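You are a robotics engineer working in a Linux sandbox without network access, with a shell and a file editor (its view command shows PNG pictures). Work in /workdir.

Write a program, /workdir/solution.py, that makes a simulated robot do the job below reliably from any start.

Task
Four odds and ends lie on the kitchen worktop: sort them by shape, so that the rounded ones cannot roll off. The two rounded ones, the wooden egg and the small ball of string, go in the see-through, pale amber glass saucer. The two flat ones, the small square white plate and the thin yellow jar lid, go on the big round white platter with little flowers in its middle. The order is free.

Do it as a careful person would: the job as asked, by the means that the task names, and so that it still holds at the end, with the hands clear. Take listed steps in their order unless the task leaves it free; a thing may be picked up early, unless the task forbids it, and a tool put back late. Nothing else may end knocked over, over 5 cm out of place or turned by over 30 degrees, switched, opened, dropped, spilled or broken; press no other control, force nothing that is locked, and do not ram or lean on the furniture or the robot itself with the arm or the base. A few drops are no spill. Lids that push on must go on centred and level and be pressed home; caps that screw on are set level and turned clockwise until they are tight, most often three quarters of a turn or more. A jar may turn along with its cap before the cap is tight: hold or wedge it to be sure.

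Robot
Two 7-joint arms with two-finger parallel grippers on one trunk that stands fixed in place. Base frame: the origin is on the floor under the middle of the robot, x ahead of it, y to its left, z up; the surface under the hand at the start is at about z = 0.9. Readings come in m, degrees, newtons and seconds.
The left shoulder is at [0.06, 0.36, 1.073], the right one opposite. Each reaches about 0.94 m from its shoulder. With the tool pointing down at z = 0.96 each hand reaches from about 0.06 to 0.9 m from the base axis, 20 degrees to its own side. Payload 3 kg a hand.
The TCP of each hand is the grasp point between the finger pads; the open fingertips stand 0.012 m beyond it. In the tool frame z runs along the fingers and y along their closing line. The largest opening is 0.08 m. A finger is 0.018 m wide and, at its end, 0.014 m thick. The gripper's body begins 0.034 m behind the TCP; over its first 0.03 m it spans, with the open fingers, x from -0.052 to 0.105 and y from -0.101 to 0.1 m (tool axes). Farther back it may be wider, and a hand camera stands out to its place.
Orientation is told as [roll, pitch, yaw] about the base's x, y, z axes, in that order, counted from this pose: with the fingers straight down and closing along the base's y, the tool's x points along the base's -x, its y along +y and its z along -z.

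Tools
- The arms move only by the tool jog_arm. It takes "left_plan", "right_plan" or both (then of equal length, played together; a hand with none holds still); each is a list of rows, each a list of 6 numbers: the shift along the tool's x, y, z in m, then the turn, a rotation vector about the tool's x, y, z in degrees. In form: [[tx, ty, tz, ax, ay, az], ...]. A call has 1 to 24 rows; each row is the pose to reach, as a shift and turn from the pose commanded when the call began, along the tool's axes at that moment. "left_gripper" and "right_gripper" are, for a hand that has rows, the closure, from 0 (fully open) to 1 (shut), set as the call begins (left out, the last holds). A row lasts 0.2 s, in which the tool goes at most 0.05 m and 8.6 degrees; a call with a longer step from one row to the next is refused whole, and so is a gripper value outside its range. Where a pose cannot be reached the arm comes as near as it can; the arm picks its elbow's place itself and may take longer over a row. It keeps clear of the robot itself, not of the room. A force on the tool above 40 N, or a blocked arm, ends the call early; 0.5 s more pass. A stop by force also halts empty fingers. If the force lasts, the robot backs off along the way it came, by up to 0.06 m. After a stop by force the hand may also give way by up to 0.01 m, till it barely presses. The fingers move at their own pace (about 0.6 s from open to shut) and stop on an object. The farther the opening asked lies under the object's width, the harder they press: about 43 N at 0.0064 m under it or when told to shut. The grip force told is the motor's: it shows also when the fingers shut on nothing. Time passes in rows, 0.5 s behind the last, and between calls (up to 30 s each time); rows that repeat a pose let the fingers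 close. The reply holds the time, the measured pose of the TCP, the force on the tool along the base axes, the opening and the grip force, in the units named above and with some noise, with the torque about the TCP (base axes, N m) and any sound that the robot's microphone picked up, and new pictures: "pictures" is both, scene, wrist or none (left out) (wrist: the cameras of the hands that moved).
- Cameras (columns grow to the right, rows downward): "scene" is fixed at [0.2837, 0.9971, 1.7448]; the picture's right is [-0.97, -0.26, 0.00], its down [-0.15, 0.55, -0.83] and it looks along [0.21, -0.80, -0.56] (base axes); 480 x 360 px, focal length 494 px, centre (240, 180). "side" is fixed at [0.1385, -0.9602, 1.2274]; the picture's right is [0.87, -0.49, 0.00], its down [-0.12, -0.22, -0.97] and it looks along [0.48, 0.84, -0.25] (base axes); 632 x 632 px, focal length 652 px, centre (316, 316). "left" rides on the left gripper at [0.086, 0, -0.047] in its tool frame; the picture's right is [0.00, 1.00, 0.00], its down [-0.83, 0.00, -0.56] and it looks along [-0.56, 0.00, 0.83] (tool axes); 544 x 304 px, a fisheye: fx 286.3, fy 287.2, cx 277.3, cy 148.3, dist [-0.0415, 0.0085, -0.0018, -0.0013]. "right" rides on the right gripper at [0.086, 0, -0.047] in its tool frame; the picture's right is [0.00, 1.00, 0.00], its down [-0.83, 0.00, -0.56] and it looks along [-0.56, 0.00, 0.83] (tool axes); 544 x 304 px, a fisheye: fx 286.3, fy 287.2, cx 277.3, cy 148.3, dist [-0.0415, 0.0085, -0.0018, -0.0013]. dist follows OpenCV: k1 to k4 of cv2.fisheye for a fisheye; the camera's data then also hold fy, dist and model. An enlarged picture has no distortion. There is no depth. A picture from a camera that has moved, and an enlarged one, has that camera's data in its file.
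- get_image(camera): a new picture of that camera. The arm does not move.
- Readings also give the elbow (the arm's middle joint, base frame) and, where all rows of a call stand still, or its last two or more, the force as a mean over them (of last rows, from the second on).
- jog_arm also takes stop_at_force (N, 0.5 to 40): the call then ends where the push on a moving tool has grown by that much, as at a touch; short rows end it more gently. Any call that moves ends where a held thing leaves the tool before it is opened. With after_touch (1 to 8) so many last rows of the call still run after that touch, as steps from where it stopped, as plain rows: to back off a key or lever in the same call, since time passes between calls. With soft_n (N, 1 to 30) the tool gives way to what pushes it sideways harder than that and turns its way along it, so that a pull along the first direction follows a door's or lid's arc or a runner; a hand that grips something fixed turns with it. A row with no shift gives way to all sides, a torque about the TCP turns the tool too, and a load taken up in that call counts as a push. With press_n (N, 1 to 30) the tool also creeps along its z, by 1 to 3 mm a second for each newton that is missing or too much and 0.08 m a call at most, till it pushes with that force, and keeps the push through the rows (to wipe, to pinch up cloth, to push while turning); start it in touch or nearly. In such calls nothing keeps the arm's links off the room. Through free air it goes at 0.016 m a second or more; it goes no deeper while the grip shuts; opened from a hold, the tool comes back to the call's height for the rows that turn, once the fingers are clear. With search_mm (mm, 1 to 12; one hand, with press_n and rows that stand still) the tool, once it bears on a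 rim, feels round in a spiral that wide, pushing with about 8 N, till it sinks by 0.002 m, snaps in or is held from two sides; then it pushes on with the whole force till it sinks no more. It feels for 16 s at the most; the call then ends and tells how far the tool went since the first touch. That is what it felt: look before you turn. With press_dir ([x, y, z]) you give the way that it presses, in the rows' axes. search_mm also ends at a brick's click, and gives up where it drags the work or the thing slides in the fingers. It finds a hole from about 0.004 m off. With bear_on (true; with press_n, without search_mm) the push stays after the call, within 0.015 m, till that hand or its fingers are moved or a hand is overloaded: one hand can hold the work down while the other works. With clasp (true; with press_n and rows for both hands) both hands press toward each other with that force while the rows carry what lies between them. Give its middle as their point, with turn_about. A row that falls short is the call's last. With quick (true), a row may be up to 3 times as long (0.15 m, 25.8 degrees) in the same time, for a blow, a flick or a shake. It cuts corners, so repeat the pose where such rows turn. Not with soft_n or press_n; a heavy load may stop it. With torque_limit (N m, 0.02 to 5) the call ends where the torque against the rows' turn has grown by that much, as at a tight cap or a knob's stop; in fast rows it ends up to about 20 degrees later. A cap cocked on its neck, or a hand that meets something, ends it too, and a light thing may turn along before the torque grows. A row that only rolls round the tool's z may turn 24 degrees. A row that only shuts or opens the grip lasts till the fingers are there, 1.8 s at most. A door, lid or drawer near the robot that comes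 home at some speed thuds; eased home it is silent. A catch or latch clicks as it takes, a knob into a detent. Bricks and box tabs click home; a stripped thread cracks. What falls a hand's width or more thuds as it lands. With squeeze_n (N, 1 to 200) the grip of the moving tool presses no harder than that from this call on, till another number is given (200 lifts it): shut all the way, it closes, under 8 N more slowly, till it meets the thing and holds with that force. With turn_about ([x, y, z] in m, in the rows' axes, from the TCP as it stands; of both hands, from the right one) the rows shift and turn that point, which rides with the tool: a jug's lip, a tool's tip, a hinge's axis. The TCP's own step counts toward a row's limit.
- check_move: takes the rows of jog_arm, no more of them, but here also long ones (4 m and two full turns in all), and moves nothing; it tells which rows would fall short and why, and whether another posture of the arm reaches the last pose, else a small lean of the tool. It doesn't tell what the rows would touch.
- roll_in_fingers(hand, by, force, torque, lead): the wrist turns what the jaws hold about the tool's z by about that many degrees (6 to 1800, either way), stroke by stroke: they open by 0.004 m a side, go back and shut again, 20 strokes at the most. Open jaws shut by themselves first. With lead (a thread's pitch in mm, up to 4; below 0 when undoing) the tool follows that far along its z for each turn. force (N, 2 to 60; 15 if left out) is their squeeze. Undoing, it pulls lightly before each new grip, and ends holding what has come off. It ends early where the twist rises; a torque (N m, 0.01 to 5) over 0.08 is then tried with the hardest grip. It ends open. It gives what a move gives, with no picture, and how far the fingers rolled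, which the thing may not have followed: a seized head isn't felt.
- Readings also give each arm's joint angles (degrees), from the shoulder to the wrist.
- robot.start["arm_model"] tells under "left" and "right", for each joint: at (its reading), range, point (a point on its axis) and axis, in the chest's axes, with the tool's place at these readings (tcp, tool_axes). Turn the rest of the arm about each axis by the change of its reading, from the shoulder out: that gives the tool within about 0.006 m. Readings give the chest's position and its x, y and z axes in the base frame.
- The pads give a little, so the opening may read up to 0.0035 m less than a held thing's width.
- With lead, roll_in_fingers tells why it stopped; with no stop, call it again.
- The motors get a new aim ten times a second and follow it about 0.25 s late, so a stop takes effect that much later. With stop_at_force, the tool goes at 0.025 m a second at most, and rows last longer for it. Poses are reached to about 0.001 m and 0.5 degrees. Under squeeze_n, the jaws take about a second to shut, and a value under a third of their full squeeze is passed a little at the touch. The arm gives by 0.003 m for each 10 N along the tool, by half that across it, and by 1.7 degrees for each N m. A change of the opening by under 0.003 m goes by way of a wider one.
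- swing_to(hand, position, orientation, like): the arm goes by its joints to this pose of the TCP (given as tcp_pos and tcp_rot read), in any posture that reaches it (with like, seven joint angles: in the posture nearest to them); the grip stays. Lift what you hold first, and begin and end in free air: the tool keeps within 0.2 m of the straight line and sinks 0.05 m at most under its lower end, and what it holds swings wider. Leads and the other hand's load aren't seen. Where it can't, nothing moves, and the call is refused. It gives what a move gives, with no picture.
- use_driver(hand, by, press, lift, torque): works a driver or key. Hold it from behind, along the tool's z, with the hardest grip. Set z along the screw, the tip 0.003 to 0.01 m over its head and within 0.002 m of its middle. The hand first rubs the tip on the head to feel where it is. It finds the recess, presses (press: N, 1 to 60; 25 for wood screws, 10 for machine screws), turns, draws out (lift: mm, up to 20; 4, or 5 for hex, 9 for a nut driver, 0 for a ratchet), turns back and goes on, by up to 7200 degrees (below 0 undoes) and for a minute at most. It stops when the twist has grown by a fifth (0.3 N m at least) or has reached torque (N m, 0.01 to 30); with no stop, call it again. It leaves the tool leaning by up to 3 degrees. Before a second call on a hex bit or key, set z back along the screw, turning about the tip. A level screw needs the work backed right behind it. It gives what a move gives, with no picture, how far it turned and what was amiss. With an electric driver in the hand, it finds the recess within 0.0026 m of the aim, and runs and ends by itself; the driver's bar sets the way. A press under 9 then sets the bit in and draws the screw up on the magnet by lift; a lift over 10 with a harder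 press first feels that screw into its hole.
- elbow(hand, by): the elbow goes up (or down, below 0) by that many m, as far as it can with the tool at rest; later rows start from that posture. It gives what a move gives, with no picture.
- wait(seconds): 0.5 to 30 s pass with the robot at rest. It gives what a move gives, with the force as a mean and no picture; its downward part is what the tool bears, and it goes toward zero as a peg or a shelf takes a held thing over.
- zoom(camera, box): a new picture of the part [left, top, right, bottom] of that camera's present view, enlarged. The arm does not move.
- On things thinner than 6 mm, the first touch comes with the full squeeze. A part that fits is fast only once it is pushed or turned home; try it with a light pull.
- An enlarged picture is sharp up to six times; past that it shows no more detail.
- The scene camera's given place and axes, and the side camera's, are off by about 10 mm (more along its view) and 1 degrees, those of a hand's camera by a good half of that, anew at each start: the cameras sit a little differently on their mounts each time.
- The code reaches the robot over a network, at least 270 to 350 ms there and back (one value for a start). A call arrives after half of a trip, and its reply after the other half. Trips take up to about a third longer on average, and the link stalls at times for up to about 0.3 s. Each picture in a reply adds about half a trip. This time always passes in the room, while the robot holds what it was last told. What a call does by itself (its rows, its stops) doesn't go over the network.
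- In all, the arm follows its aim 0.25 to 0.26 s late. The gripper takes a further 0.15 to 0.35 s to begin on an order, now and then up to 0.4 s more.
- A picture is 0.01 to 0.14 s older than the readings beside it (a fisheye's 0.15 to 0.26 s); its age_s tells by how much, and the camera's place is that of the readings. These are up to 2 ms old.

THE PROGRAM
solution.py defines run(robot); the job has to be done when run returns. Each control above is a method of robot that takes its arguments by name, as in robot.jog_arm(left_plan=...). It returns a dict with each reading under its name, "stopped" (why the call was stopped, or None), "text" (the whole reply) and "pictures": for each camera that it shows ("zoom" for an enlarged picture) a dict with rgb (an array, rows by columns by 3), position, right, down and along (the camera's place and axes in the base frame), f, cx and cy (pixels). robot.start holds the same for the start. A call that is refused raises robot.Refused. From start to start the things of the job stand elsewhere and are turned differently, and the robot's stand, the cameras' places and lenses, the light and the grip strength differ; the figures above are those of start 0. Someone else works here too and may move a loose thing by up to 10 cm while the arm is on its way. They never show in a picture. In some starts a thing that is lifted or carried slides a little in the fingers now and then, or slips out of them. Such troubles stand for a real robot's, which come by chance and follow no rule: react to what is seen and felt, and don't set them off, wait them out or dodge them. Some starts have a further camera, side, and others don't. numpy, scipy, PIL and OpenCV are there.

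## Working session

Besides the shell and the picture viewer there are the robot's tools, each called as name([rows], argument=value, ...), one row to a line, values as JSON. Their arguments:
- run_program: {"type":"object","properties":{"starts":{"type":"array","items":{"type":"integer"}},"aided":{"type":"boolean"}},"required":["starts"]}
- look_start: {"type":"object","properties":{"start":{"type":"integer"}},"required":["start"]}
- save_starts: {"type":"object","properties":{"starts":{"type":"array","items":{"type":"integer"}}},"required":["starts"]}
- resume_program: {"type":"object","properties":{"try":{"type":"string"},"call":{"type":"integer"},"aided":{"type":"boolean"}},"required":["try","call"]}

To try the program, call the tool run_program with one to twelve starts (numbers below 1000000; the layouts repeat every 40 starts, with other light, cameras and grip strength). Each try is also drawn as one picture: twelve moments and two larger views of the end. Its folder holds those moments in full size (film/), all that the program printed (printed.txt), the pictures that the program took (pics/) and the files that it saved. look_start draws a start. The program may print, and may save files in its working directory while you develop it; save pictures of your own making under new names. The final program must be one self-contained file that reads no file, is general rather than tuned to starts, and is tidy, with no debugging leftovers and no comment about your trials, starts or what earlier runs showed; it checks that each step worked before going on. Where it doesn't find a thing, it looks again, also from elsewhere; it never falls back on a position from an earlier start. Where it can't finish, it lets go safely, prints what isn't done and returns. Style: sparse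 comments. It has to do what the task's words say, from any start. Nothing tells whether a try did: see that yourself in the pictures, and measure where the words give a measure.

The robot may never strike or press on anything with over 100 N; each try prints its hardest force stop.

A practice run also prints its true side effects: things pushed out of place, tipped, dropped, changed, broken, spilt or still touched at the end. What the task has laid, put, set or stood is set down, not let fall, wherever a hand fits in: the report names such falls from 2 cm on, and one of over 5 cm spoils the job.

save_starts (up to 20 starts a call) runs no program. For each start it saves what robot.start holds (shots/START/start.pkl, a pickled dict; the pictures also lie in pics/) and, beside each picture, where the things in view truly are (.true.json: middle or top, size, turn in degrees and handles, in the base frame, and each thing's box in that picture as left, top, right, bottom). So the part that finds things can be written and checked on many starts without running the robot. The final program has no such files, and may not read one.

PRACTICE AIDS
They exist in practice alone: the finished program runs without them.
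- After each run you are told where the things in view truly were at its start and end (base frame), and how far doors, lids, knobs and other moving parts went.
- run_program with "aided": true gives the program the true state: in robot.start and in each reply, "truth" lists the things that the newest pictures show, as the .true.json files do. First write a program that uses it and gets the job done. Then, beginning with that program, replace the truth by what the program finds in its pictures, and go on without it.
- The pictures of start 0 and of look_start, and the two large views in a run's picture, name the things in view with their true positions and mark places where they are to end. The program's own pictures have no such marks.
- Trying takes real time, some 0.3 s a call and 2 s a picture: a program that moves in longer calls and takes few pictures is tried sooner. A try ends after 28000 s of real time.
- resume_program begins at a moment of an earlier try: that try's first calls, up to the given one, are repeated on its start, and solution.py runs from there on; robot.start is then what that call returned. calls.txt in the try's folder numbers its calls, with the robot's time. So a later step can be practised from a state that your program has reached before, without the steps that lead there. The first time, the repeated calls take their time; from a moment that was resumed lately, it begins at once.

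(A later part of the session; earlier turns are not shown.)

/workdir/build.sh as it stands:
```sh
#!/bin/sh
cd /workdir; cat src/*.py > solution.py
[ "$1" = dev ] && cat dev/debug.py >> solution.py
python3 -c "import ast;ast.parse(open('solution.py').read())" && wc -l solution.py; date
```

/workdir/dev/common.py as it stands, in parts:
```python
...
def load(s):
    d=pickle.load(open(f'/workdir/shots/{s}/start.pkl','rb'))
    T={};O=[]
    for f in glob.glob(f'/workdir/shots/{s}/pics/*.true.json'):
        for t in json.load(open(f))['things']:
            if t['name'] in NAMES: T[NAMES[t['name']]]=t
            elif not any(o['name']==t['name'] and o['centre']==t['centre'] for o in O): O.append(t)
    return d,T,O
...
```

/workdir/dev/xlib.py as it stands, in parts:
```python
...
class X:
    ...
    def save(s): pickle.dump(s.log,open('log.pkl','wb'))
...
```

View /workdir/view/end210.png

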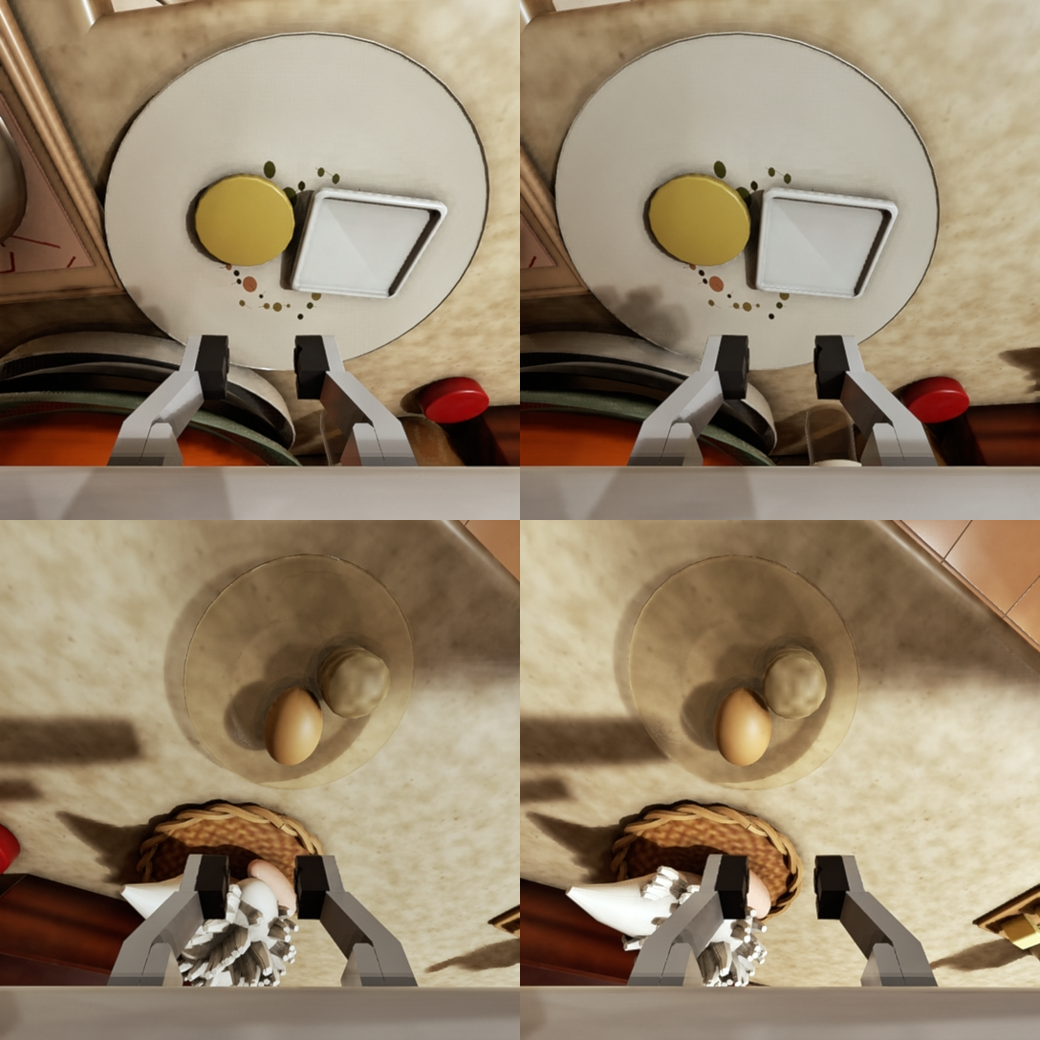

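run_program(starts=[220,221,222,223,224,225,226,227,228,229])

```text
start 220: the program ran to its end; ended at 444 s after 218 calls; force stops 0; side effects: none; picture: runs/031_start220/film.png
truly, at the start (base frame, m): darning egg middle [0.692, -0.246, 0.92], turned -90.0 degrees; amber glass saucer middle [0.633, -0.063, 0.911], turned 180.0 degrees; small ball of kitchen string middle [0.796, -0.222, 0.921], turned -140.0 degrees; pulp tray middle [0.6, -0.21, 0.905], turned -180.0 degrees; floral cake platter middle [0.703, -0.428, 0.911], turned -180.0 degrees; spare jar lid middle [0.561, 0.293, 0.905], turned -9.0 degrees; washing machine temperature dial middle [0.539, 0.139, 0.774], turned to -0.0 degrees (shut 0.0, open 210.0); washing machine programme dial middle [0.539, 0.044, 0.772], turned to -0.0 degrees (shut 0.0, open 210.0); washing machine spin dial middle [0.539, 0.214, 0.774], turned to -0.0 degrees (shut 0.0, open 90.0); murex shell middle [0.858, 0.016, 0.963], turned -118.0 degrees; honey dipper middle [0.869, -0.555, 1.087], turned -140.0 degrees; washing machine start button middle [0.544, 0.294, 0.772], slid to -0.0 (shut 0.0, open 0.004); wicker table mat middle [0.87, 0.035, 0.904], turned -180.0 degrees; dishwasher programme dial middle [0.539, -0.429, 0.782], turned to 0.0 degrees (shut 0.0, open 210.0); cheese cube middle [0.66, 0.44, 0.919], turned 162.0 degrees; upturned steel saucepan middle [0.52, -0.663, 0.962], turned 156.0 degrees
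truly, at the end (base frame, m): darning egg middle [0.632, -0.052, 0.925], turned -87.0 degrees; amber glass saucer middle [0.633, -0.063, 0.911], turned 180.0 degrees; small ball of kitchen string middle [0.633, -0.099, 0.926], turned -65.0 degrees; pulp tray middle [0.738, -0.428, 0.911], turned 180.0 degrees; floral cake platter middle [0.703, -0.428, 0.911], turned -180.0 degrees; spare jar lid middle [0.644, -0.428, 0.911], turned -66.0 degrees; cheese cube middle [0.66, 0.44, 0.919], turned 162.0 degrees; upturned steel saucepan middle [0.52, -0.663, 0.962], turned 156.0 degrees; cheese saucer middle [0.64, 0.57, 0.907], turned -90.0 degrees; left tilt-out flap middle [0.266, -0.563, 0.787], turned to -0.0 degrees (shut 0.0, open 40.0); dishwasher programme dial middle [0.539, -0.429, 0.782], turned to 0.0 degrees (shut 0.0, open 210.0); cheese grater crank middle [0.737, 0.555, 1.042], turned to -0.1 degrees (shut 0.0, open 360.0); cheese cube middle [0.71, 0.44, 0.919], turned -171.0 degrees; small cheese board middle [0.71, 0.44, 0.904], turned -90.0 degrees
truly, parts that move: washing machine temperature dial turns from 0 (shut) to 210 (open) degrees: -0 at the start, -0 to -0 on the way, -0 at the end; washing machine programme dial turns from 0 (shut) to 210 (open) degrees: -0 at the start, -0 to -0 on the way, -0 at the end; washing machine spin dial turns from 0 (shut) to 90 (open) degrees: -0 at the start, -0 to -0 on the way, -0 at the end; washing machine start button slides from 0 (shut) to 4 (open) mm: -0 at the start, -0 to -0 on the way, -0 at the end; dishwasher programme dial turns from 0 (shut) to 210 (open) degrees: 0 at the start, 0 to 0 on the way, 0 at the end; left tilt-out flap turns from 0 (shut) to 40 (open) degrees: -0 at the start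, -0 to -0 on the way, -0 at the end; cheese grater crank turns from 0 (shut) to 360 (open) degrees: -0.1 at the start, -0.1 to -0.1 on the way, -0.1 at the end; dishwasher load dial turns from 0 (shut) to 90 (open) degrees: 0 at the start, 0 to 0 on the way, 0 at the end
Setback: the left arm did not get through: stopped in row 11 (left hand): the held thing left the tool; the commanded pose is now the measured one.
Setback: the right arm did not get through: stopped in row 6 (right hand): the held thing left the tool; the commanded pose is now the measured one.
Done: the square plate lies in its place, the platter.
Done: the yellow lid lies in its place, the platter.
Done: the wooden egg lies in its place, the glass saucer.
Done: the ball of string lies in its place, the glass saucer.

start 221: the program ran to its end; ended at 449 s after 212 calls; force stops 0; side effects: none; picture: runs/031_start221/film.png
truly, at the start (base frame, m): darning egg middle [0.701, -0.231, 0.92], turned 49.0 degrees; amber glass saucer middle [0.659, -0.033, 0.911], turned 93.0 degrees; small ball of kitchen string middle [0.782, -0.182, 0.921], turned 29.0 degrees; pulp tray middle [0.6, -0.21, 0.905], turned -180.0 degrees; floral cake platter middle [0.703, -0.428, 0.911], turned -180.0 degrees; spare jar lid middle [0.606, 0.25, 0.905], turned -101.0 degrees; murex shell middle [0.858, 0.016, 0.963], turned -118.0 degrees; dishwasher programme dial middle [0.539, -0.429, 0.782], turned to 0.0 degrees (shut 0.0, open 210.0); upturned steel saucepan middle [0.52, -0.663, 0.962], turned 156.0 degrees; dishwasher load dial middle [0.539, -0.149, 0.768], turned to 0.0 degrees (shut 0.0, open 90.0); wicker table mat middle [0.87, 0.035, 0.904], turned -180.0 degrees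; washing machine programme dial middle [0.539, 0.044, 0.772], turned to -0.0 degrees (shut 0.0, open 210.0); washing machine temperature dial middle [0.539, 0.139, 0.774], turned to -0.0 degrees (shut 0.0, open 210.0)
truly, at the end (base frame, m): darning egg middle [0.651, -0.029, 0.925], turned 50.0 degrees; amber glass saucer middle [0.66, -0.035, 0.911], turned 92.0 degrees; small ball of kitchen string middle [0.674, -0.072, 0.926], turned 17.0 degrees; pulp tray middle [0.702, -0.467, 0.911], turned -180.0 degrees; floral cake platter middle [0.703, -0.428, 0.911], turned 180.0 degrees; spare jar lid middle [0.701, -0.372, 0.911], turned -56.0 degrees; cheese cube middle [0.66, 0.44, 0.919], turned 162.0 degrees; upturned steel saucepan middle [0.52, -0.663, 0.962], turned 156.0 degrees; cheese saucer middle [0.64, 0.57, 0.907], turned -90.0 degrees; cheese grater crank middle [0.737, 0.555, 1.042], turned to -0.1 degrees (shut 0.0, open 360.0); dishwasher programme dial middle [0.539, -0.429, 0.782], turned to 0.0 degrees (shut 0.0, open 210.0); left tilt-out flap middle [0.266, -0.563, 0.787], turned to -0.0 degrees (shut 0.0, open 40.0); cheese cube middle [0.71, 0.44, 0.919], turned -171.0 degrees; small cheese board middle [0.71, 0.44, 0.904], turned -90.0 degrees
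truly, parts that move: dishwasher programme dial turns from 0 (shut) to 210 (open) degrees: 0 at the start, 0 to 0 on the way, 0 at the end; dishwasher load dial turns from 0 (shut) to 90 (open) degrees: 0 at the start, 0 to 0 on the way, 0 at the end; washing machine programme dial turns from 0 (shut) to 210 (open) degrees: -0 at the start, -0 to -0 on the way, -0 at the end; washing machine temperature dial turns from 0 (shut) to 210 (open) degrees: -0 at the start, -0 to -0 on the way, -0 at the end; washing machine spin dial turns from 0 (shut) to 90 (open) degrees: -0 at the start, -0 to -0 on the way, -0 at the end; left tilt-out flap turns from 0 (shut) to 40 (open) degrees: -0 at the start, -0 to -0 on the way, -0 at the end; cheese grater crank turns from 0 (shut) to 360 (open) degrees: -0.1 at the start, -0.1 to -0.1 on the way, -0.1 at the end; washing machine start button slides from 0 (shut) to 4 (open) mm: -0 at the start, -0 to -0 on the way, -0 at the end
Setback: the right arm did not get through: stopped in row 11 (right hand): the held thing left the tool; the commanded pose is now the measured one.
Done: the square plate lies in its place, the platter.
Done: the yellow lid lies in its place, the platter.
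Done: the wooden egg lies in its place, the glass saucer.
Done: the ball of string lies in its place, the glass saucer.

start 222: the program ran to its end; ended at 469 s after 213 calls; force stops 0; side effects: none; picture: runs/031_start222/film.png
truly, at the start (base frame, m): darning egg middle [0.905, -0.316, 0.92], turned 44.0 degrees; amber glass saucer middle [0.633, -0.063, 0.911], turned 180.0 degrees; small ball of kitchen string middle [0.78, -0.216, 0.921], turned -154.0 degrees; pulp tray middle [0.568, -0.213, 0.905], turned 1.0 degrees; floral cake platter middle [0.703, -0.428, 0.911], turned -180.0 degrees; spare jar lid middle [0.687, 0.105, 0.905], turned 35.0 degrees; murex shell middle [0.858, 0.016, 0.963], turned -118.0 degrees; dishwasher programme dial middle [0.539, -0.429, 0.782], turned to 0.0 degrees (shut 0.0, open 210.0); upturned steel saucepan middle [0.52, -0.663, 0.962], turned 156.0 degrees; washing machine programme dial middle [0.539, 0.044, 0.772], turned to -0.0 degrees (shut 0.0, open 210.0)
truly, at the end (base frame, m): darning egg middle [0.65, -0.046, 0.925], turned 88.0 degrees; amber glass saucer middle [0.633, -0.063, 0.911], turned -180.0 degrees; small ball of kitchen string middle [0.608, -0.088, 0.926], turned -124.0 degrees; pulp tray middle [0.702, -0.379, 0.913], turned 0.0 degrees; floral cake platter middle [0.703, -0.428, 0.911], turned -180.0 degrees; spare jar lid middle [0.681, -0.48, 0.911], turned 80.0 degrees; cheese cube middle [0.66, 0.44, 0.919], turned 162.0 degrees; upturned steel saucepan middle [0.52, -0.663, 0.962], turned 156.0 degrees; cheese saucer middle [0.64, 0.57, 0.907], turned -90.0 degrees; cheese grater crank middle [0.737, 0.555, 1.042], turned to -0.1 degrees (shut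 0.0, open 360.0); dishwasher programme dial middle [0.539, -0.429, 0.782], turned to 0.0 degrees (shut 0.0, open 210.0); left tilt-out flap middle [0.266, -0.563, 0.787], turned to -0.0 degrees (shut 0.0, open 40.0); cheese cube middle [0.71, 0.44, 0.919], turned -171.0 degrees; small cheese board middle [0.71, 0.44, 0.904], turned -90.0 degrees
truly, parts that move: dishwasher programme dial turns from 0 (shut) to 210 (open) degrees: 0 at the start, 0 to 0 on the way, 0 at the end; washing machine programme dial turns from 0 (shut) to 210 (open) degrees: -0 at the start, -0 to -0 on the way, -0 at the end; washing machine temperature dial turns from 0 (shut) to 210 (open) degrees: -0 at the start, -0 to -0 on the way, -0 at the end; left tilt-out flap turns from 0 (shut) to 40 (open) degrees: -0 at the start, -0 to -0 on the way, -0 at the end; washing machine spin dial turns from 0 (shut) to 90 (open) degrees: -0 at the start, -0 to -0 on the way, -0 at the end; cheese grater crank turns from 0 (shut) to 360 (open) degrees: -0.1 at the start, -0.1 to -0.1 on the way, -0.1 at the end; washing machine start button slides from 0 (shut) to 4 (open) mm: -0 at the start, -0 to -0 on the way, -0 at the end; dishwasher load dial turns from 0 (shut) to 90 (open) degrees: 0 at the start, 0 to 0 on the way, 0 at the end
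Setback: the right arm did not get through: stopped in row 1 (right hand): the held thing left the tool; the commanded pose is now the measured one.
Done: the square plate lies in its place, the platter.
Done: the yellow lid lies in its place, the platter.
Done: the wooden egg lies in its place, the glass saucer.
Done: the ball of string lies in its place, the glass saucer.

start 223: the program ran to its end; ended at 494 s after 234 calls; force stops 0; side effects: none; picture: runs/031_start223/film.png
truly, at the start (base frame, m): darning egg middle [0.775, -0.218, 0.92], turned -142.0 degrees; amber glass saucer middle [0.652, -0.034, 0.911], turned -19.0 degrees; small ball of kitchen string middle [0.906, -0.233, 0.921], turned -150.0 degrees; pulp tray middle [0.65, -0.21, 0.905], turned -180.0 degrees; floral cake platter middle [0.753, -0.428, 0.911], turned -180.0 degrees; spare jar lid middle [0.736, 0.178, 0.905], turned -48.0 degrees; murex shell middle [0.908, 0.016, 0.963], turned -118.0 degrees; wicker table mat middle [0.92, 0.035, 0.904], turned -180.0 degrees; cheese cube middle [0.71, 0.44, 0.919], turned 162.0 degrees; washing machine temperature dial middle [0.589, 0.139, 0.774], turned to -0.0 degrees (shut 0.0, open 210.0); dishwasher programme dial middle [0.589, -0.429, 0.782], turned to 0.0 degrees (shut 0.0, open 210.0); cheese cube middle [0.76, 0.44, 0.919], turned -171.0 degrees; upturned steel saucepan middle [0.57, -0.663, 0.962], turned 156.0 degrees; washing machine spin dial middle [0.589, 0.214, 0.774], turned to -0.0 degrees (shut 0.0, open 90.0); small cheese board middle [0.76, 0.44, 0.904], turned -90.0 degrees; washing machine programme dial middle [0.589, 0.044, 0.772], turned to -0.0 degrees (shut 0.0, open 210.0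)
truly, at the end (base frame, m): darning egg middle [0.645, -0.016, 0.925], turned -157.0 degrees; amber glass saucer middle [0.652, -0.034, 0.911], turned -19.0 degrees; small ball of kitchen string middle [0.667, -0.069, 0.924], turned -159.0 degrees; pulp tray middle [0.78, -0.402, 0.911], turned 135.0 degrees; floral cake platter middle [0.753, -0.428, 0.911], turned -180.0 degrees; spare jar lid middle [0.713, -0.47, 0.911], turned -48.0 degrees; left tilt-out flap middle [0.316, -0.563, 0.787], turned to -0.0 degrees (shut 0.0, open 40.0); upturned steel saucepan middle [0.57, -0.663, 0.962], turned 156.0 degrees; cheese cube middle [0.71, 0.44, 0.919], turned 162.0 degrees
truly, parts that move: washing machine temperature dial turns from 0 (shut) to 210 (open) degrees: -0 at the start, -0 to -0 on the way, -0 at the end; dishwasher programme dial turns from 0 (shut) to 210 (open) degrees: 0 at the start, 0 to 0 on the way, 0 at the end; washing machine spin dial turns from 0 (shut) to 90 (open) degrees: -0 at the start, -0 to -0 on the way, -0 at the end; washing machine programme dial turns from 0 (shut) to 210 (open) degrees: -0 at the start, -0 to -0 on the way, -0 at the end; cheese grater crank turns from 0 (shut) to 360 (open) degrees: -0.1 at the start, -0.1 to -0.1 on the way, -0.1 at the end; washing machine start button slides from 0 (shut) to 4 (open) mm: -0 at the start, -0 to -0 on the way, -0 at the end; left tilt-out flap turns from 0 (shut) to 40 (open) degrees: -0 at the start, -0 to -0 on the way, -0 at the end; dishwasher load dial turns from 0 (shut) to 90 (open) degrees: 0 at the start, 0 to 0 on the way, 0 at the end
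Setback: the right arm did not get through: stopped in row 12 (right hand): the held thing left the tool; the commanded pose is now the measured one.
Done: the square plate lies in its place, the platter.
Done: the yellow lid lies in its place, the platter.
Done: the wooden egg lies in its place, the glass saucer.
Done: the ball of string lies in its place, the glass saucer.

start 224: the program ran to its end; ended at 528 s after 245 calls; force stops 0; side effects: none; picture: runs/031_start224/film.png
truly, at the start (base frame, m): darning egg middle [0.578, 0.324, 0.92], turned 2.0 degrees; amber glass saucer middle [0.324, 0.526, 0.911], turned -39.0 degrees; small ball of kitchen string middle [0.624, 0.403, 0.921], turned -97.0 degrees; pulp tray middle [0.477, 0.439, 0.905], turned -163.0 degrees; floral cake platter middle [0.764, 0.23, 0.911], turned -135.0 degrees; spare jar lid middle [0.223, 0.701, 0.905], turned 107.0 degrees; murex shell middle [0.56, 0.653, 0.963], turned -73.0 degrees; wicker table mat middle [0.555, 0.675, 0.904], turned -135.0 degrees; upturned steel saucepan middle [0.801, -0.066, 0.962], turned -159.0 degrees; dishwasher programme dial middle [0.649, 0.114, 0.782], turned to 0.0 degrees (shut 0.0, open 210.0); left tilt-out flap middle [0.55, -0.175, 0.787], turned to -0.0 degrees (shut 0.0, open 40.0); red jar lid middle [0.799, 0.552, 0.911], turned -135.0 degrees; washing machine programme dial middle [0.315, 0.448, 0.772], turned to -0.0 degrees (shut 0.0, open 210.0); dishwasher start button middle [0.416, 0.354, 0.755], slid to -0.0 (shut 0.0, open 0.004); dishwasher load dial middle [0.451, 0.311, 0.768], turned to 0.0 degrees (shut 0.0, open 90.0); wooden cutlery tray middle [0.73, 0.767, 0.942], turned -135.0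 degrees
truly, at the end (base frame, m): darning egg middle [0.315, 0.546, 0.925], turned 16.0 degrees; amber glass saucer middle [0.324, 0.526, 0.911], turned -39.0 degrees; small ball of kitchen string middle [0.355, 0.512, 0.926], turned -126.0 degrees; pulp tray middle [0.711, 0.236, 0.915], turned -173.0 degrees; floral cake platter middle [0.764, 0.23, 0.911], turned -135.0 degrees; spare jar lid middle [0.811, 0.248, 0.911], turned 78.0 degrees; murex shell middle [0.56, 0.653, 0.963], turned -73.0 degrees; washing machine programme dial middle [0.315, 0.448, 0.772], turned to -0.0 degrees (shut 0.0, open 210.0); dishwasher load dial middle [0.451, 0.311, 0.768], turned to 0.0 degrees (shut 0.0, open 90.0); dishwasher start button middle [0.416, 0.354, 0.755], slid to -0.0 (shut 0.0, open 0.004); watering can middle [0.405, -0.696, 0.905], turned -171.0 degrees; right tilt-out flap middle [0.214, -0.51, 0.787], turned to -0.0 degrees (shut 0.0, open 40.0); washing machine temperature dial middle [0.248, 0.515, 0.774], turned to -0.0 degrees (shut 0.0, open 210.0); wicker table mat middle [0.555, 0.675, 0.904], turned -135.0 degrees
truly, parts that move: dishwasher programme dial turns from 0 (shut) to 210 (open) degrees: 0 at the start, 0 to 0 on the way, 0 at the end; left tilt-out flap turns from 0 (shut) to 40 (open) degrees: -0 at the start, -0 to -0 on the way, -0 at the end; washing machine programme dial turns from 0 (shut) to 210 (open) degrees: -0 at the start, -0 to -0 on the way, -0 at the end; dishwasher start button slides from 0 (shut) to 4 (open) mm: -0 at the start, -0 to -0 on the way, -0 at the end; dishwasher load dial turns from 0 (shut) to 90 (open) degrees: 0 at the start, 0 to 0 on the way, 0 at the end; washing machine temperature dial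 turns from 0 (shut) to 210 (open) degrees: -0 at the start, -0 to -0 on the way, -0 at the end; right tilt-out flap turns from 0 (shut) to 40 (open) degrees: -0 at the start, -0 to -0 on the way, -0 at the end; tap spout turns from 0 (shut) to 90 (open) degrees: 0 at the start, 0 to 0 on the way, 0 at the end
Setback: the left arm did not get through: stopped in row 10 (left hand): the held thing left the tool; the commanded pose is now the measured one.
Setback: something is in the way under the yellow lid.
Setback: something is in the way under the yellow lid.
Done: the square plate lies in its place, the platter.
Done: the yellow lid lies in its place, the platter.
Done: the wooden egg lies in its place, the glass saucer.
Done: the ball of string lies in its place, the glass saucer.

start 225: the program ran to its end; ended at 429 s after 209 calls; force stops 0; side effects: none; picture: runs/031_start225/film.png
truly, at the start (base frame, m): darning egg middle [0.708, -0.192, 0.92], turned -144.0 degrees; amber glass saucer middle [0.633, -0.063, 0.911], turned 180.0 degrees; small ball of kitchen string middle [0.787, -0.156, 0.921], turned -156.0 degrees; pulp tray middle [0.6, -0.21, 0.905], turned -180.0 degrees; floral cake platter middle [0.703, -0.428, 0.911], turned -180.0 degrees; spare jar lid middle [0.568, 0.248, 0.905], turned 178.0 degrees; murex shell middle [0.858, 0.016, 0.963], turned -118.0 degrees; wicker table mat middle [0.87, 0.035, 0.904], turned -180.0 degrees; washing machine temperature dial middle [0.539, 0.139, 0.774], turned to -0.0 degrees (shut 0.0, open 210.0); cheese cube middle [0.66, 0.44, 0.919], turned 162.0 degrees; washing machine spin dial middle [0.539, 0.214, 0.774], turned to -0.0 degrees (shut 0.0, open 90.0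); cheese cube middle [0.71, 0.44, 0.919], turned -171.0 degrees; washing machine programme dial middle [0.539, 0.044, 0.772], turned to -0.0 degrees (shut 0.0, open 210.0); small cheese board middle [0.71, 0.44, 0.904], turned -90.0 degrees; cheese cube middle [0.76, 0.44, 0.919], turned 171.0 degrees; dishwasher programme dial middle [0.539, -0.429, 0.782], turned to 0.0 degrees (shut 0.0, open 210.0)
truly, at the end (base frame, m): darning egg middle [0.648, -0.078, 0.925], turned -128.0 degrees; amber glass saucer middle [0.633, -0.063, 0.911], turned 180.0 degrees; small ball of kitchen string middle [0.635, -0.032, 0.926], turned -111.0 degrees; pulp tray middle [0.7, -0.391, 0.911], turned -180.0 degrees; floral cake platter middle [0.703, -0.428, 0.911], turned -180.0 degrees; spare jar lid middle [0.682, -0.483, 0.911], turned -152.0 degrees; cheese cube middle [0.66, 0.44, 0.919], turned 162.0 degrees; upturned steel saucepan middle [0.52, -0.663, 0.962], turned 156.0 degrees; cheese saucer middle [0.64, 0.57, 0.907], turned -90.0 degrees; dishwasher programme dial middle [0.539, -0.429, 0.782], turned to 0.0 degrees (shut 0.0, open 210.0); cheese grater crank middle [0.737, 0.555, 1.042], turned to -0.1 degrees (shut 0.0, open 360.0); left tilt-out flap middle [0.266, -0.563, 0.787], turned to -0.0 degrees (shut 0.0, open 40.0); cheese cube middle [0.71, 0.44, 0.919], turned -171.0 degrees; small cheese board middle [0.71, 0.44, 0.904], turned -90.0 degrees
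truly, parts that move: washing machine temperature dial turns from 0 (shut) to 210 (open) degrees: -0 at the start, -0 to -0 on the way, -0 at the end; washing machine spin dial turns from 0 (shut) to 90 (open) degrees: -0 at the start, -0 to -0 on the way, -0 at the end; washing machine programme dial turns from 0 (shut) to 210 (open) degrees: -0 at the start, -0 to -0 on the way, -0 at the end; dishwasher programme dial turns from 0 (shut) to 210 (open) degrees: 0 at the start, 0 to 0 on the way, 0 at the end; washing machine start button slides from 0 (shut) to 4 (open) mm: -0 at the start, -0 to -0 on the way, -0 at the end; cheese grater crank turns from 0 (shut) to 360 (open) degrees: -0.1 at the start, -0.1 to -0.1 on the way, -0.1 at the end; left tilt-out flap turns from 0 (shut) to 40 (open) degrees: -0 at the start, -0 to -0 on the way, -0 at the end; dishwasher load dial turns from 0 (shut) to 90 (open) degrees: 0 at the start, 0 to 0 on the way, 0 at the end
Done: the square plate lies in its place, the platter.
Done: the yellow lid lies in its place, the platter.
Done: the wooden egg lies in its place, the glass saucer.
Done: the ball of string lies in its place, the glass saucer.

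start 226: the program ran to its end; ended at 459 s after 202 calls; force stops 0; side effects: none; picture: runs/031_start226/film.png
truly, at the start (base frame, m): darning egg middle [0.743, -0.22, 0.92], turned -128.0 degrees; amber glass saucer middle [0.633, -0.063, 0.911], turned 180.0 degrees; small ball of kitchen string middle [0.823, -0.198, 0.921], turned 102.0 degrees; pulp tray middle [0.591, -0.212, 0.905], turned 170.0 degrees; floral cake platter middle [0.703, -0.428, 0.911], turned -180.0 degrees; spare jar lid middle [0.566, 0.101, 0.905], turned 20.0 degrees; upturned steel saucepan middle [0.52, -0.663, 0.962], turned 156.0 degrees; dishwasher programme dial middle [0.539, -0.429, 0.782], turned to 0.0 degrees (shut 0.0, open 210.0); honey dipper middle [0.869, -0.555, 1.087], turned -140.0 degrees; red patterned draining mat middle [0.528, -0.788, 0.913], turned -180.0 degrees; pottery dove middle [0.9, -0.62, 1.118], turned -138.0 degrees; small cream pot lid middle [0.471, -0.825, 0.989], turned -152.0 degrees; old serving plate middle [0.925, -0.62, 1.079], turned 152.0 degrees; large cream pot lid middle [0.468, -0.854, 1.005], turned -152.0 degrees; black roasting dish middle [0.925, -0.62, 1.059], turned 152.0 degrees; grey olive dish middle [0.925, -0.62, 1.051], turned -180.0 degrees
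truly, at the end (base frame, m): darning egg middle [0.643, -0.067, 0.925], turned -128.0 degrees; amber glass saucer middle [0.633, -0.063, 0.911], turned -180.0 degrees; small ball of kitchen string middle [0.606, -0.091, 0.926], turned 102.0 degrees; pulp tray middle [0.72, -0.394, 0.911], turned 155.0 degrees; floral cake platter middle [0.703, -0.428, 0.911], turned -180.0 degrees; spare jar lid middle [0.681, -0.481, 0.911], turned 50.0 degrees; cheese cube middle [0.66, 0.44, 0.919], turned 162.0 degrees; upturned steel saucepan middle [0.52, -0.663, 0.962], turned 156.0 degrees; cheese saucer middle [0.64, 0.57, 0.907], turned -90.0 degrees; cheese grater crank middle [0.737, 0.555, 1.042], turned to -0.1 degrees (shut 0.0, open 360.0); dishwasher programme dial middle [0.539, -0.429, 0.782], turned to 0.0 degrees (shut 0.0, open 210.0); left tilt-out flap middle [0.266, -0.563, 0.787], turned to -0.0 degrees (shut 0.0, open 40.0); cheese cube middle [0.71, 0.44, 0.919], turned -171.0 degrees; small cheese board middle [0.71, 0.44, 0.904], turned -90.0 degrees
truly, parts that move: dishwasher programme dial turns from 0 (shut) to 210 (open) degrees: 0 at the start, 0 to 0 on the way, 0 at the end; left tilt-out flap turns from 0 (shut) to 40 (open) degrees: -0 at the start, -0 to -0 on the way, -0 at the end; washing machine programme dial turns from 0 (shut) to 210 (open) degrees: -0 at the start, -0 to -0 on the way, -0 at the end; washing machine temperature dial turns from 0 (shut) to 210 (open) degrees: -0 at the start, -0 to -0 on the way, -0 at the end; washing machine spin dial turns from 0 (shut) to 90 (open) degrees: -0 at the start, -0 to -0 on the way, -0 at the end; cheese grater crank turns from 0 (shut) to 360 (open) degrees: -0.1 at the start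, -0.1 to -0.1 on the way, -0.1 at the end; washing machine start button slides from 0 (shut) to 4 (open) mm: -0 at the start, -0 to -0 on the way, -0 at the end; dishwasher load dial turns from 0 (shut) to 90 (open) degrees: 0 at the start, 0 to 0 on the way, 0 at the end
Done: the square plate lies in its place, the platter.
Done: the yellow lid lies in its place, the platter.
Done: the wooden egg lies in its place, the glass saucer.
Done: the ball of string lies in its place, the glass saucer.

start 227: the program ran to its end; ended at 395 s after 197 calls; force stops 0; side effects: none; picture: runs/031_start227/film.png
truly, at the start (base frame, m): darning egg middle [0.738, -0.276, 0.92], turned 105.0 degrees; amber glass saucer middle [0.633, -0.113, 0.911], turned 180.0 degrees; small ball of kitchen string middle [0.86, -0.27, 0.921], turned 175.0 degrees; pulp tray middle [0.6, -0.26, 0.905], turned 180.0 degrees; floral cake platter middle [0.703, -0.478, 0.911], turned 180.0 degrees; spare jar lid middle [0.66, 0.232, 0.905], turned 91.0 degrees; washing machine temperature dial middle [0.539, 0.089, 0.774], turned to -0.0 degrees (shut 0.0, open 210.0); washing machine spin dial middle [0.539, 0.164, 0.774], turned to -0.0 degrees (shut 0.0, open 90.0); washing machine programme dial middle [0.539, -0.006, 0.772], turned to -0.0 degrees (shut 0.0, open 210.0); cheese cube middle [0.66, 0.39, 0.919], turned 162.0 degrees; washing machine start button middle [0.544, 0.244, 0.772], slid to -0.0 (shut 0.0, open 0.004); murex shell middle [0.858, -0.035, 0.963], turned -118.0 degrees; cheese cube middle [0.71, 0.39, 0.919], turned -171.0 degrees; small cheese board middle [0.71, 0.39, 0.904], turned -90.0 degrees; wicker table mat middle [0.87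, -0.015, 0.904], turned 180.0 degrees; cheese cube middle [0.76, 0.39, 0.919], turned 171.0 degrees
truly, at the end (base frame, m): darning egg middle [0.639, -0.109, 0.925], turned 106.0 degrees; amber glass saucer middle [0.633, -0.114, 0.911], turned -180.0 degrees; small ball of kitchen string middle [0.618, -0.15, 0.926], turned -125.0 degrees; pulp tray middle [0.703, -0.44, 0.911], turned 180.0 degrees; floral cake platter middle [0.703, -0.478, 0.911], turned 180.0 degrees; spare jar lid middle [0.68, -0.533, 0.911], turned 120.0 degrees; cheese cube middle [0.66, 0.39, 0.919], turned 162.0 degrees; cheese saucer middle [0.64, 0.52, 0.907], turned -90.0 degrees; cheese grater crank middle [0.737, 0.505, 1.042], turned to -0.1 degrees (shut 0.0, open 360.0); cheese cube middle [0.71, 0.39, 0.919], turned -171.0 degrees; upturned steel saucepan middle [0.519, -0.713, 0.962], turned 156.0 degrees; dishwasher programme dial middle [0.539, -0.479, 0.782], turned to 0.0 degrees (shut 0.0, open 210.0); small cheese board middle [0.71, 0.39, 0.904], turned -90.0 degrees
truly, parts that move: washing machine temperature dial turns from 0 (shut) to 210 (open) degrees: -0 at the start, -0 to -0 on the way, -0 at the end; washing machine spin dial turns from 0 (shut) to 90 (open) degrees: -0 at the start, -0 to -0 on the way, -0 at the end; washing machine programme dial turns from 0 (shut) to 210 (open) degrees: -0 at the start, -0 to -0 on the way, -0 at the end; washing machine start button slides from 0 (shut) to 4 (open) mm: -0 at the start, -0 to -0 on the way, -0 at the end; cheese grater crank turns from 0 (shut) to 360 (open) degrees: -0.1 at the start, -0.1 to -0.1 on the way, -0.1 at the end; dishwasher programme dial turns from 0 (shut) to 210 (open) degrees: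 0 at the start, 0 to 0 on the way, 0 at the end; detergent drawer slides from 0 (shut) to 150 (open) mm: 0 at the start, 0 to 0 on the way, 0 at the end; dishwasher load dial turns from 0 (shut) to 90 (open) degrees: 0 at the start, 0 to 0 on the way, 0 at the end
Done: the square plate lies in its place, the platter.
Done: the yellow lid lies in its place, the platter.
Done: the wooden egg lies in its place, the glass saucer.
Done: the ball of string lies in its place, the glass saucer.

start 228: the program ran to its end; ended at 375 s after 180 calls; force stops 0; side effects: none; picture: runs/031_start228/film.png
truly, at the start (base frame, m): darning egg middle [0.777, -0.228, 0.92], turned 35.0 degrees; amber glass saucer middle [0.658, 0.053, 0.911], turned -152.0 degrees; small ball of kitchen string middle [0.722, -0.098, 0.921], turned 47.0 degrees; pulp tray middle [0.65, -0.21, 0.905], turned -180.0 degrees; floral cake platter middle [0.753, -0.428, 0.911], turned -180.0 degrees; spare jar lid middle [0.623, 0.244, 0.905], turned 155.0 degrees; dishwasher load dial middle [0.589, -0.149, 0.768], turned to 0.0 degrees (shut 0.0, open 90.0); dishwasher programme dial middle [0.589, -0.429, 0.782], turned to 0.0 degrees (shut 0.0, open 210.0); dishwasher start button middle [0.594, -0.094, 0.755], slid to -0.0 (shut 0.0, open 0.004); washing machine temperature dial middle [0.589, 0.139, 0.774], turned to -0.0 degrees (shut 0.0, open 210.0); washing machine programme dial middle [0.589, 0.044, 0.772], turned to -0.0 degrees (shut 0.0, open 210.0); murex shell middle [0.908, 0.016, 0.963], turned -118.0 degrees
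truly, at the end (base frame, m): darning egg middle [0.653, 0.064, 0.925], turned 35.0 degrees; amber glass saucer middle [0.658, 0.053, 0.911], turned -152.0 degrees; small ball of kitchen string middle [0.642, 0.019, 0.926], turned 92.0 degrees; pulp tray middle [0.754, -0.467, 0.911], turned 180.0 degrees; floral cake platter middle [0.753, -0.428, 0.911], turned 180.0 degrees; spare jar lid middle [0.753, -0.37, 0.911], turned -145.0 degrees; left tilt-out flap middle [0.316, -0.563, 0.787], turned to -0.0 degrees (shut 0.0, open 40.0); upturned steel saucepan middle [0.57, -0.663, 0.962], turned 156.0 degrees; cheese cube middle [0.71, 0.44, 0.919], turned 162.0 degrees
truly, parts that move: dishwasher load dial turns from 0 (shut) to 90 (open) degrees: 0 at the start, 0 to 0 on the way, 0 at the end; dishwasher programme dial turns from 0 (shut) to 210 (open) degrees: 0 at the start, 0 to 0 on the way, 0 at the end; dishwasher start button slides from 0 (shut) to 4 (open) mm: -0 at the start, -0 to -0 on the way, -0 at the end; washing machine temperature dial turns from 0 (shut) to 210 (open) degrees: -0 at the start, -0 to -0 on the way, -0 at the end; washing machine programme dial turns from 0 (shut) to 210 (open) degrees: -0 at the start, -0 to -0 on the way, -0 at the end; washing machine spin dial turns from 0 (shut) to 90 (open) degrees: -0 at the start, -0 to -0 on the way, -0 at the end; left tilt-out flap turns from 0 (shut) to 40 (open) degrees: -0 at the start, -0 to -0 on the way, -0 at the end; washing machine start button slides from 0 (shut) to 4 (open) mm: -0 at the start, -0 to -0 on the way, -0 at the end
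Done: the square plate lies in its place, the platter.
Done: the yellow lid lies in its place, the platter.
Done: the wooden egg lies in its place, the glass saucer.
Done: the ball of string lies in its place, the glass saucer.

start 229: the program ran to its end; ended at 388 s after 190 calls; force stops 0; side effects: none; picture: runs/031_start229/film.png
truly, at the start (base frame, m): darning egg middle [0.71, -0.232, 0.92], turned 6.0 degrees; amber glass saucer middle [0.633, -0.063, 0.911], turned 180.0 degrees; small ball of kitchen string middle [0.861, -0.202, 0.921], turned 2.0 degrees; pulp tray middle [0.6, -0.21, 0.905], turned -180.0 degrees; floral cake platter middle [0.703, -0.428, 0.911], turned -180.0 degrees; spare jar lid middle [0.651, 0.129, 0.905], turned 69.0 degrees; upturned steel saucepan middle [0.52, -0.663, 0.962], turned 156.0 degrees; washing machine temperature dial middle [0.539, 0.139, 0.774], turned to -0.0 degrees (shut 0.0, open 210.0); washing machine spin dial middle [0.539, 0.214, 0.774], turned to -0.0 degrees (shut 0.0, open 90.0); washing machine programme dial middle [0.539, 0.044, 0.772], turned to -0.0 degrees (shut 0.0, open 210.0); dishwasher programme dial middle [0.539, -0.429, 0.782], turned to 0.0 degrees (shut 0.0, open 210.0); washing machine start button middle [0.544, 0.294, 0.772], slid to -0.0 (shut 0.0, open 0.004); cheese cube middle [0.66, 0.44, 0.919], turned 162.0 degrees; murex shell middle [0.858, 0.016, 0.963], turned -118.0 degrees; honey dipper middle [0.869, -0.555, 1.087], turned -140.0 degrees; cheese cube middle [0.71, 0.44, 0.919], turned -171.0 degrees
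truly, at the end (base frame, m): darning egg middle [0.634, -0.043, 0.925], turned 6.0 degrees; amber glass saucer middle [0.633, -0.063, 0.911], turned 180.0 degrees; small ball of kitchen string middle [0.608, -0.09, 0.926], turned 32.0 degrees; pulp tray middle [0.703, -0.392, 0.911], turned 180.0 degrees; floral cake platter middle [0.703, -0.428, 0.911], turned -180.0 degrees; spare jar lid middle [0.677, -0.491, 0.911], turned 99.0 degrees; cheese cube middle [0.66, 0.44, 0.919], turned 162.0 degrees; upturned steel saucepan middle [0.52, -0.663, 0.962], turned 156.0 degrees; cheese saucer middle [0.64, 0.57, 0.907], turned -90.0 degrees; dishwasher programme dial middle [0.539, -0.429, 0.782], turned to 0.0 degrees (shut 0.0, open 210.0); left tilt-out flap middle [0.266, -0.563, 0.787], turned to -0.0 degrees (shut 0.0, open 40.0); cheese grater crank middle [0.737, 0.555, 1.042], turned to -0.1 degrees (shut 0.0, open 360.0); cheese cube middle [0.71, 0.44, 0.919], turned -171.0 degrees; small cheese board middle [0.71, 0.44, 0.904], turned -90.0 degrees
truly, parts that move: washing machine temperature dial turns from 0 (shut) to 210 (open) degrees: -0 at the start, -0 to -0 on the way, -0 at the end; washing machine spin dial turns from 0 (shut) to 90 (open) degrees: -0 at the start, -0 to -0 on the way, -0 at the end; washing machine programme dial turns from 0 (shut) to 210 (open) degrees: -0 at the start, -0 to -0 on the way, -0 at the end; dishwasher programme dial turns from 0 (shut) to 210 (open) degrees: 0 at the start, 0 to 0 on the way, 0 at the end; washing machine start button slides from 0 (shut) to 4 (open) mm: -0 at the start, -0 to -0 on the way, -0 at the end; left tilt-out flap turns from 0 (shut) to 40 (open) degrees: -0 at the start, -0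 to -0 on the way, -0 at the end; cheese grater crank turns from 0 (shut) to 360 (open) degrees: -0.1 at the start, -0.1 to -0.1 on the way, -0.1 at the end; dishwasher load dial turns from 0 (shut) to 90 (open) degrees: 0 at the start, 0 to 0 on the way, 0 at the end
Done: the square plate lies in its place, the platter.
Done: the yellow lid lies in its place, the platter.
Done: the wooden egg lies in its place, the glass saucer.
Done: the ball of string lies in its place, the glass saucer.
```

```bash
cd /workdir; ls runs/031_start224/pics | grep png | sed 's/_zoom.png//' | tr '\n' ' '; python3 - <<'EOF'
from PIL import Image, ImageDraw
import glob,json
fs=sorted(glob.glob('runs/031_start224/pics/*_zoom.png'))
print()
for f in fs[18:60]:
    j=json.load(open(f[:-4]+'.json'))
    print(f.split('/')[-1][:3],[round(x,2) for x in j['position']],end='; ')
EOF
```

```text
000_left.png 000_right.png 000_scene.png 000_side.png 001 003 004 007 013 016 020 022 028 031 035 037 044 046 050 053 057 059 063 066 069 072 077 079 084 099 101 105 107 111 113 117 119 125 138 154 156 160 173 188 191 194 196 200 207 214 216 219 222 226 232 239 241 244 246 250 252 256 268 275 277 281 283 
063 [0.66, 0.2, 1.11]; 066 [0.65, 0.25, 1.11]; 069 [0.68, 0.04, 1.11]; 072 [0.65, 0.09, 1.11]; 077 [0.53, 0.55, 1.1]; 079 [0.54, 0.6, 1.1]; 084 [0.38, 0.46, 1.02]; 099 [0.68, 0.19, 1.07]; 101 [0.65, 0.23, 1.07]; 105 [0.22, 0.64, 1.07]; 107 [0.17, 0.66, 1.07]; 111 [0.47, 0.53, 1.11]; 113 [0.43, 0.57, 1.11]; 117 [0.68, 0.08, 1.11]; 119 [0.65, 0.12, 1.11]; 125 [0.18, 0.62, 1.02]; 138 [0.9, 0.22, 1.01]; 154 [0.27, 0.65, 1.07]; 156 [0.22, 0.64, 1.07]; 160 [0.2, 0.63, 1.02]; 173 [0.9, 0.21, 1.01]; 188 [0.29, 0.47, 1.1]; 191 [0.26, 0.52, 1.1]; 194 [0.52, 0.3, 1.07]; 196 [0.52, 0.35, 1.07]; 200 [0.56, 0.41, 1.02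]; 207 [0.28, 0.62, 1.01]; 214 [0.29, 0.47, 1.1]; 216 [0.26, 0.52, 1.1]; 219 [0.57, 0.37, 1.07]; 222 [0.56, 0.42, 1.07]; 226 [0.54, 0.4, 1.03]; 232 [0.28, 0.55, 1.02]; 239 [0.29, 0.47, 1.1]; 241 [0.26, 0.52, 1.1]; 244 [0.19, 0.66, 1.07]; 246 [0.17, 0.7, 1.07]; 250 [0.38, 0.59, 1.11]; 252 [0.34, 0.63, 1.11]; 256 [0.2, 0.63, 1.02]; 268 [0.74, 0.2, 1.01]; 275 [0.59, 0.24, 1.13]; 
```

```bash
cd /workdir && python3 - <<'EOF'
from PIL import Image, ImageDraw
d='runs/031_start224/pics/'
ids=(99,138,154,173,268,281)
o=Image.new('RGB',(1260,840))
for k,n in enumerate(ids):
    i=Image.open(d+f'{n:03d}_zoom.png').convert('RGB'); s=420/max(i.size); i=i.resize((int(i.width*s),int(i.height*s)))
    ImageDraw.Draw(i).text((4,4),str(n),fill=(255,255,0))
    o.paste(i,(420*(k%3),420*(k//3)))
o.save('view/s224.png')
EOF
```

```text
(no output)
```

View /workdir/view/s224.png

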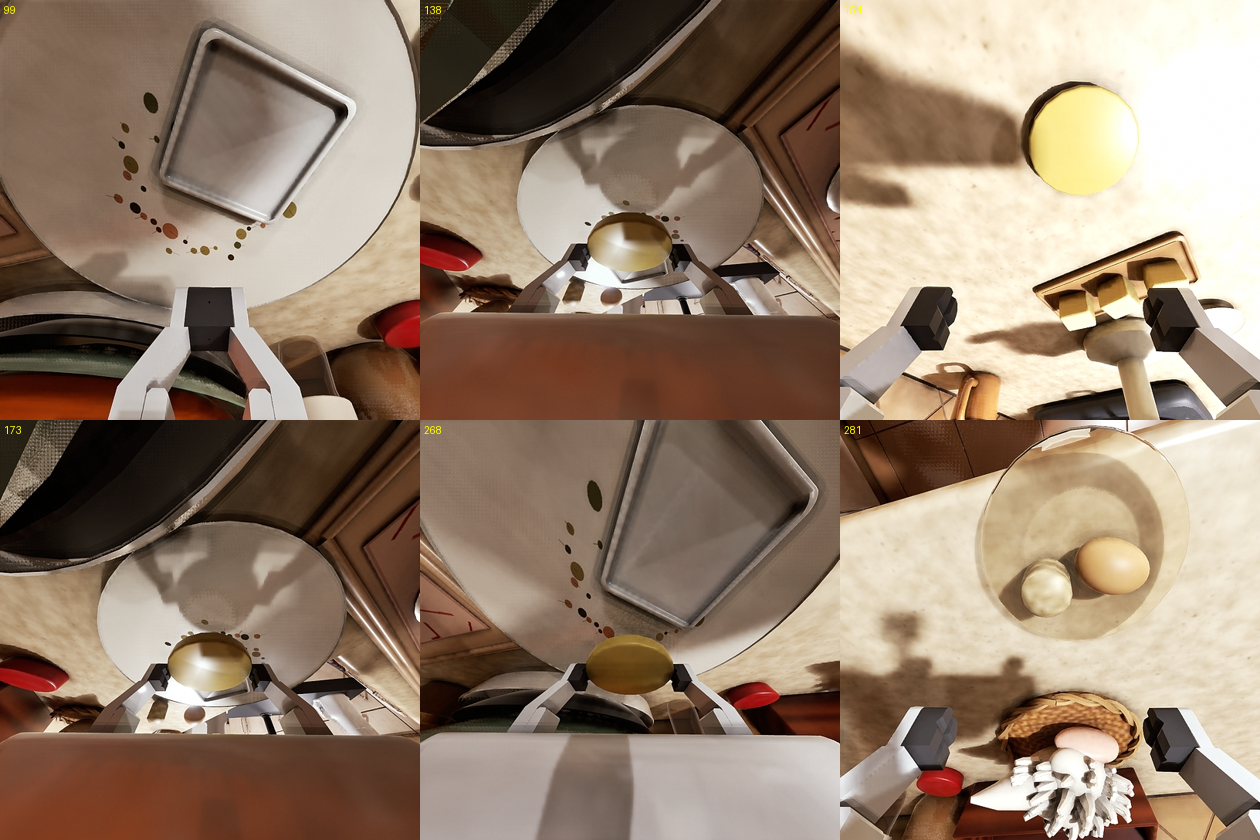

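```bash
cd /workdir && ./build.sh dev
```

```text
1506 solution.py
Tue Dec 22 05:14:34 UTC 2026
```

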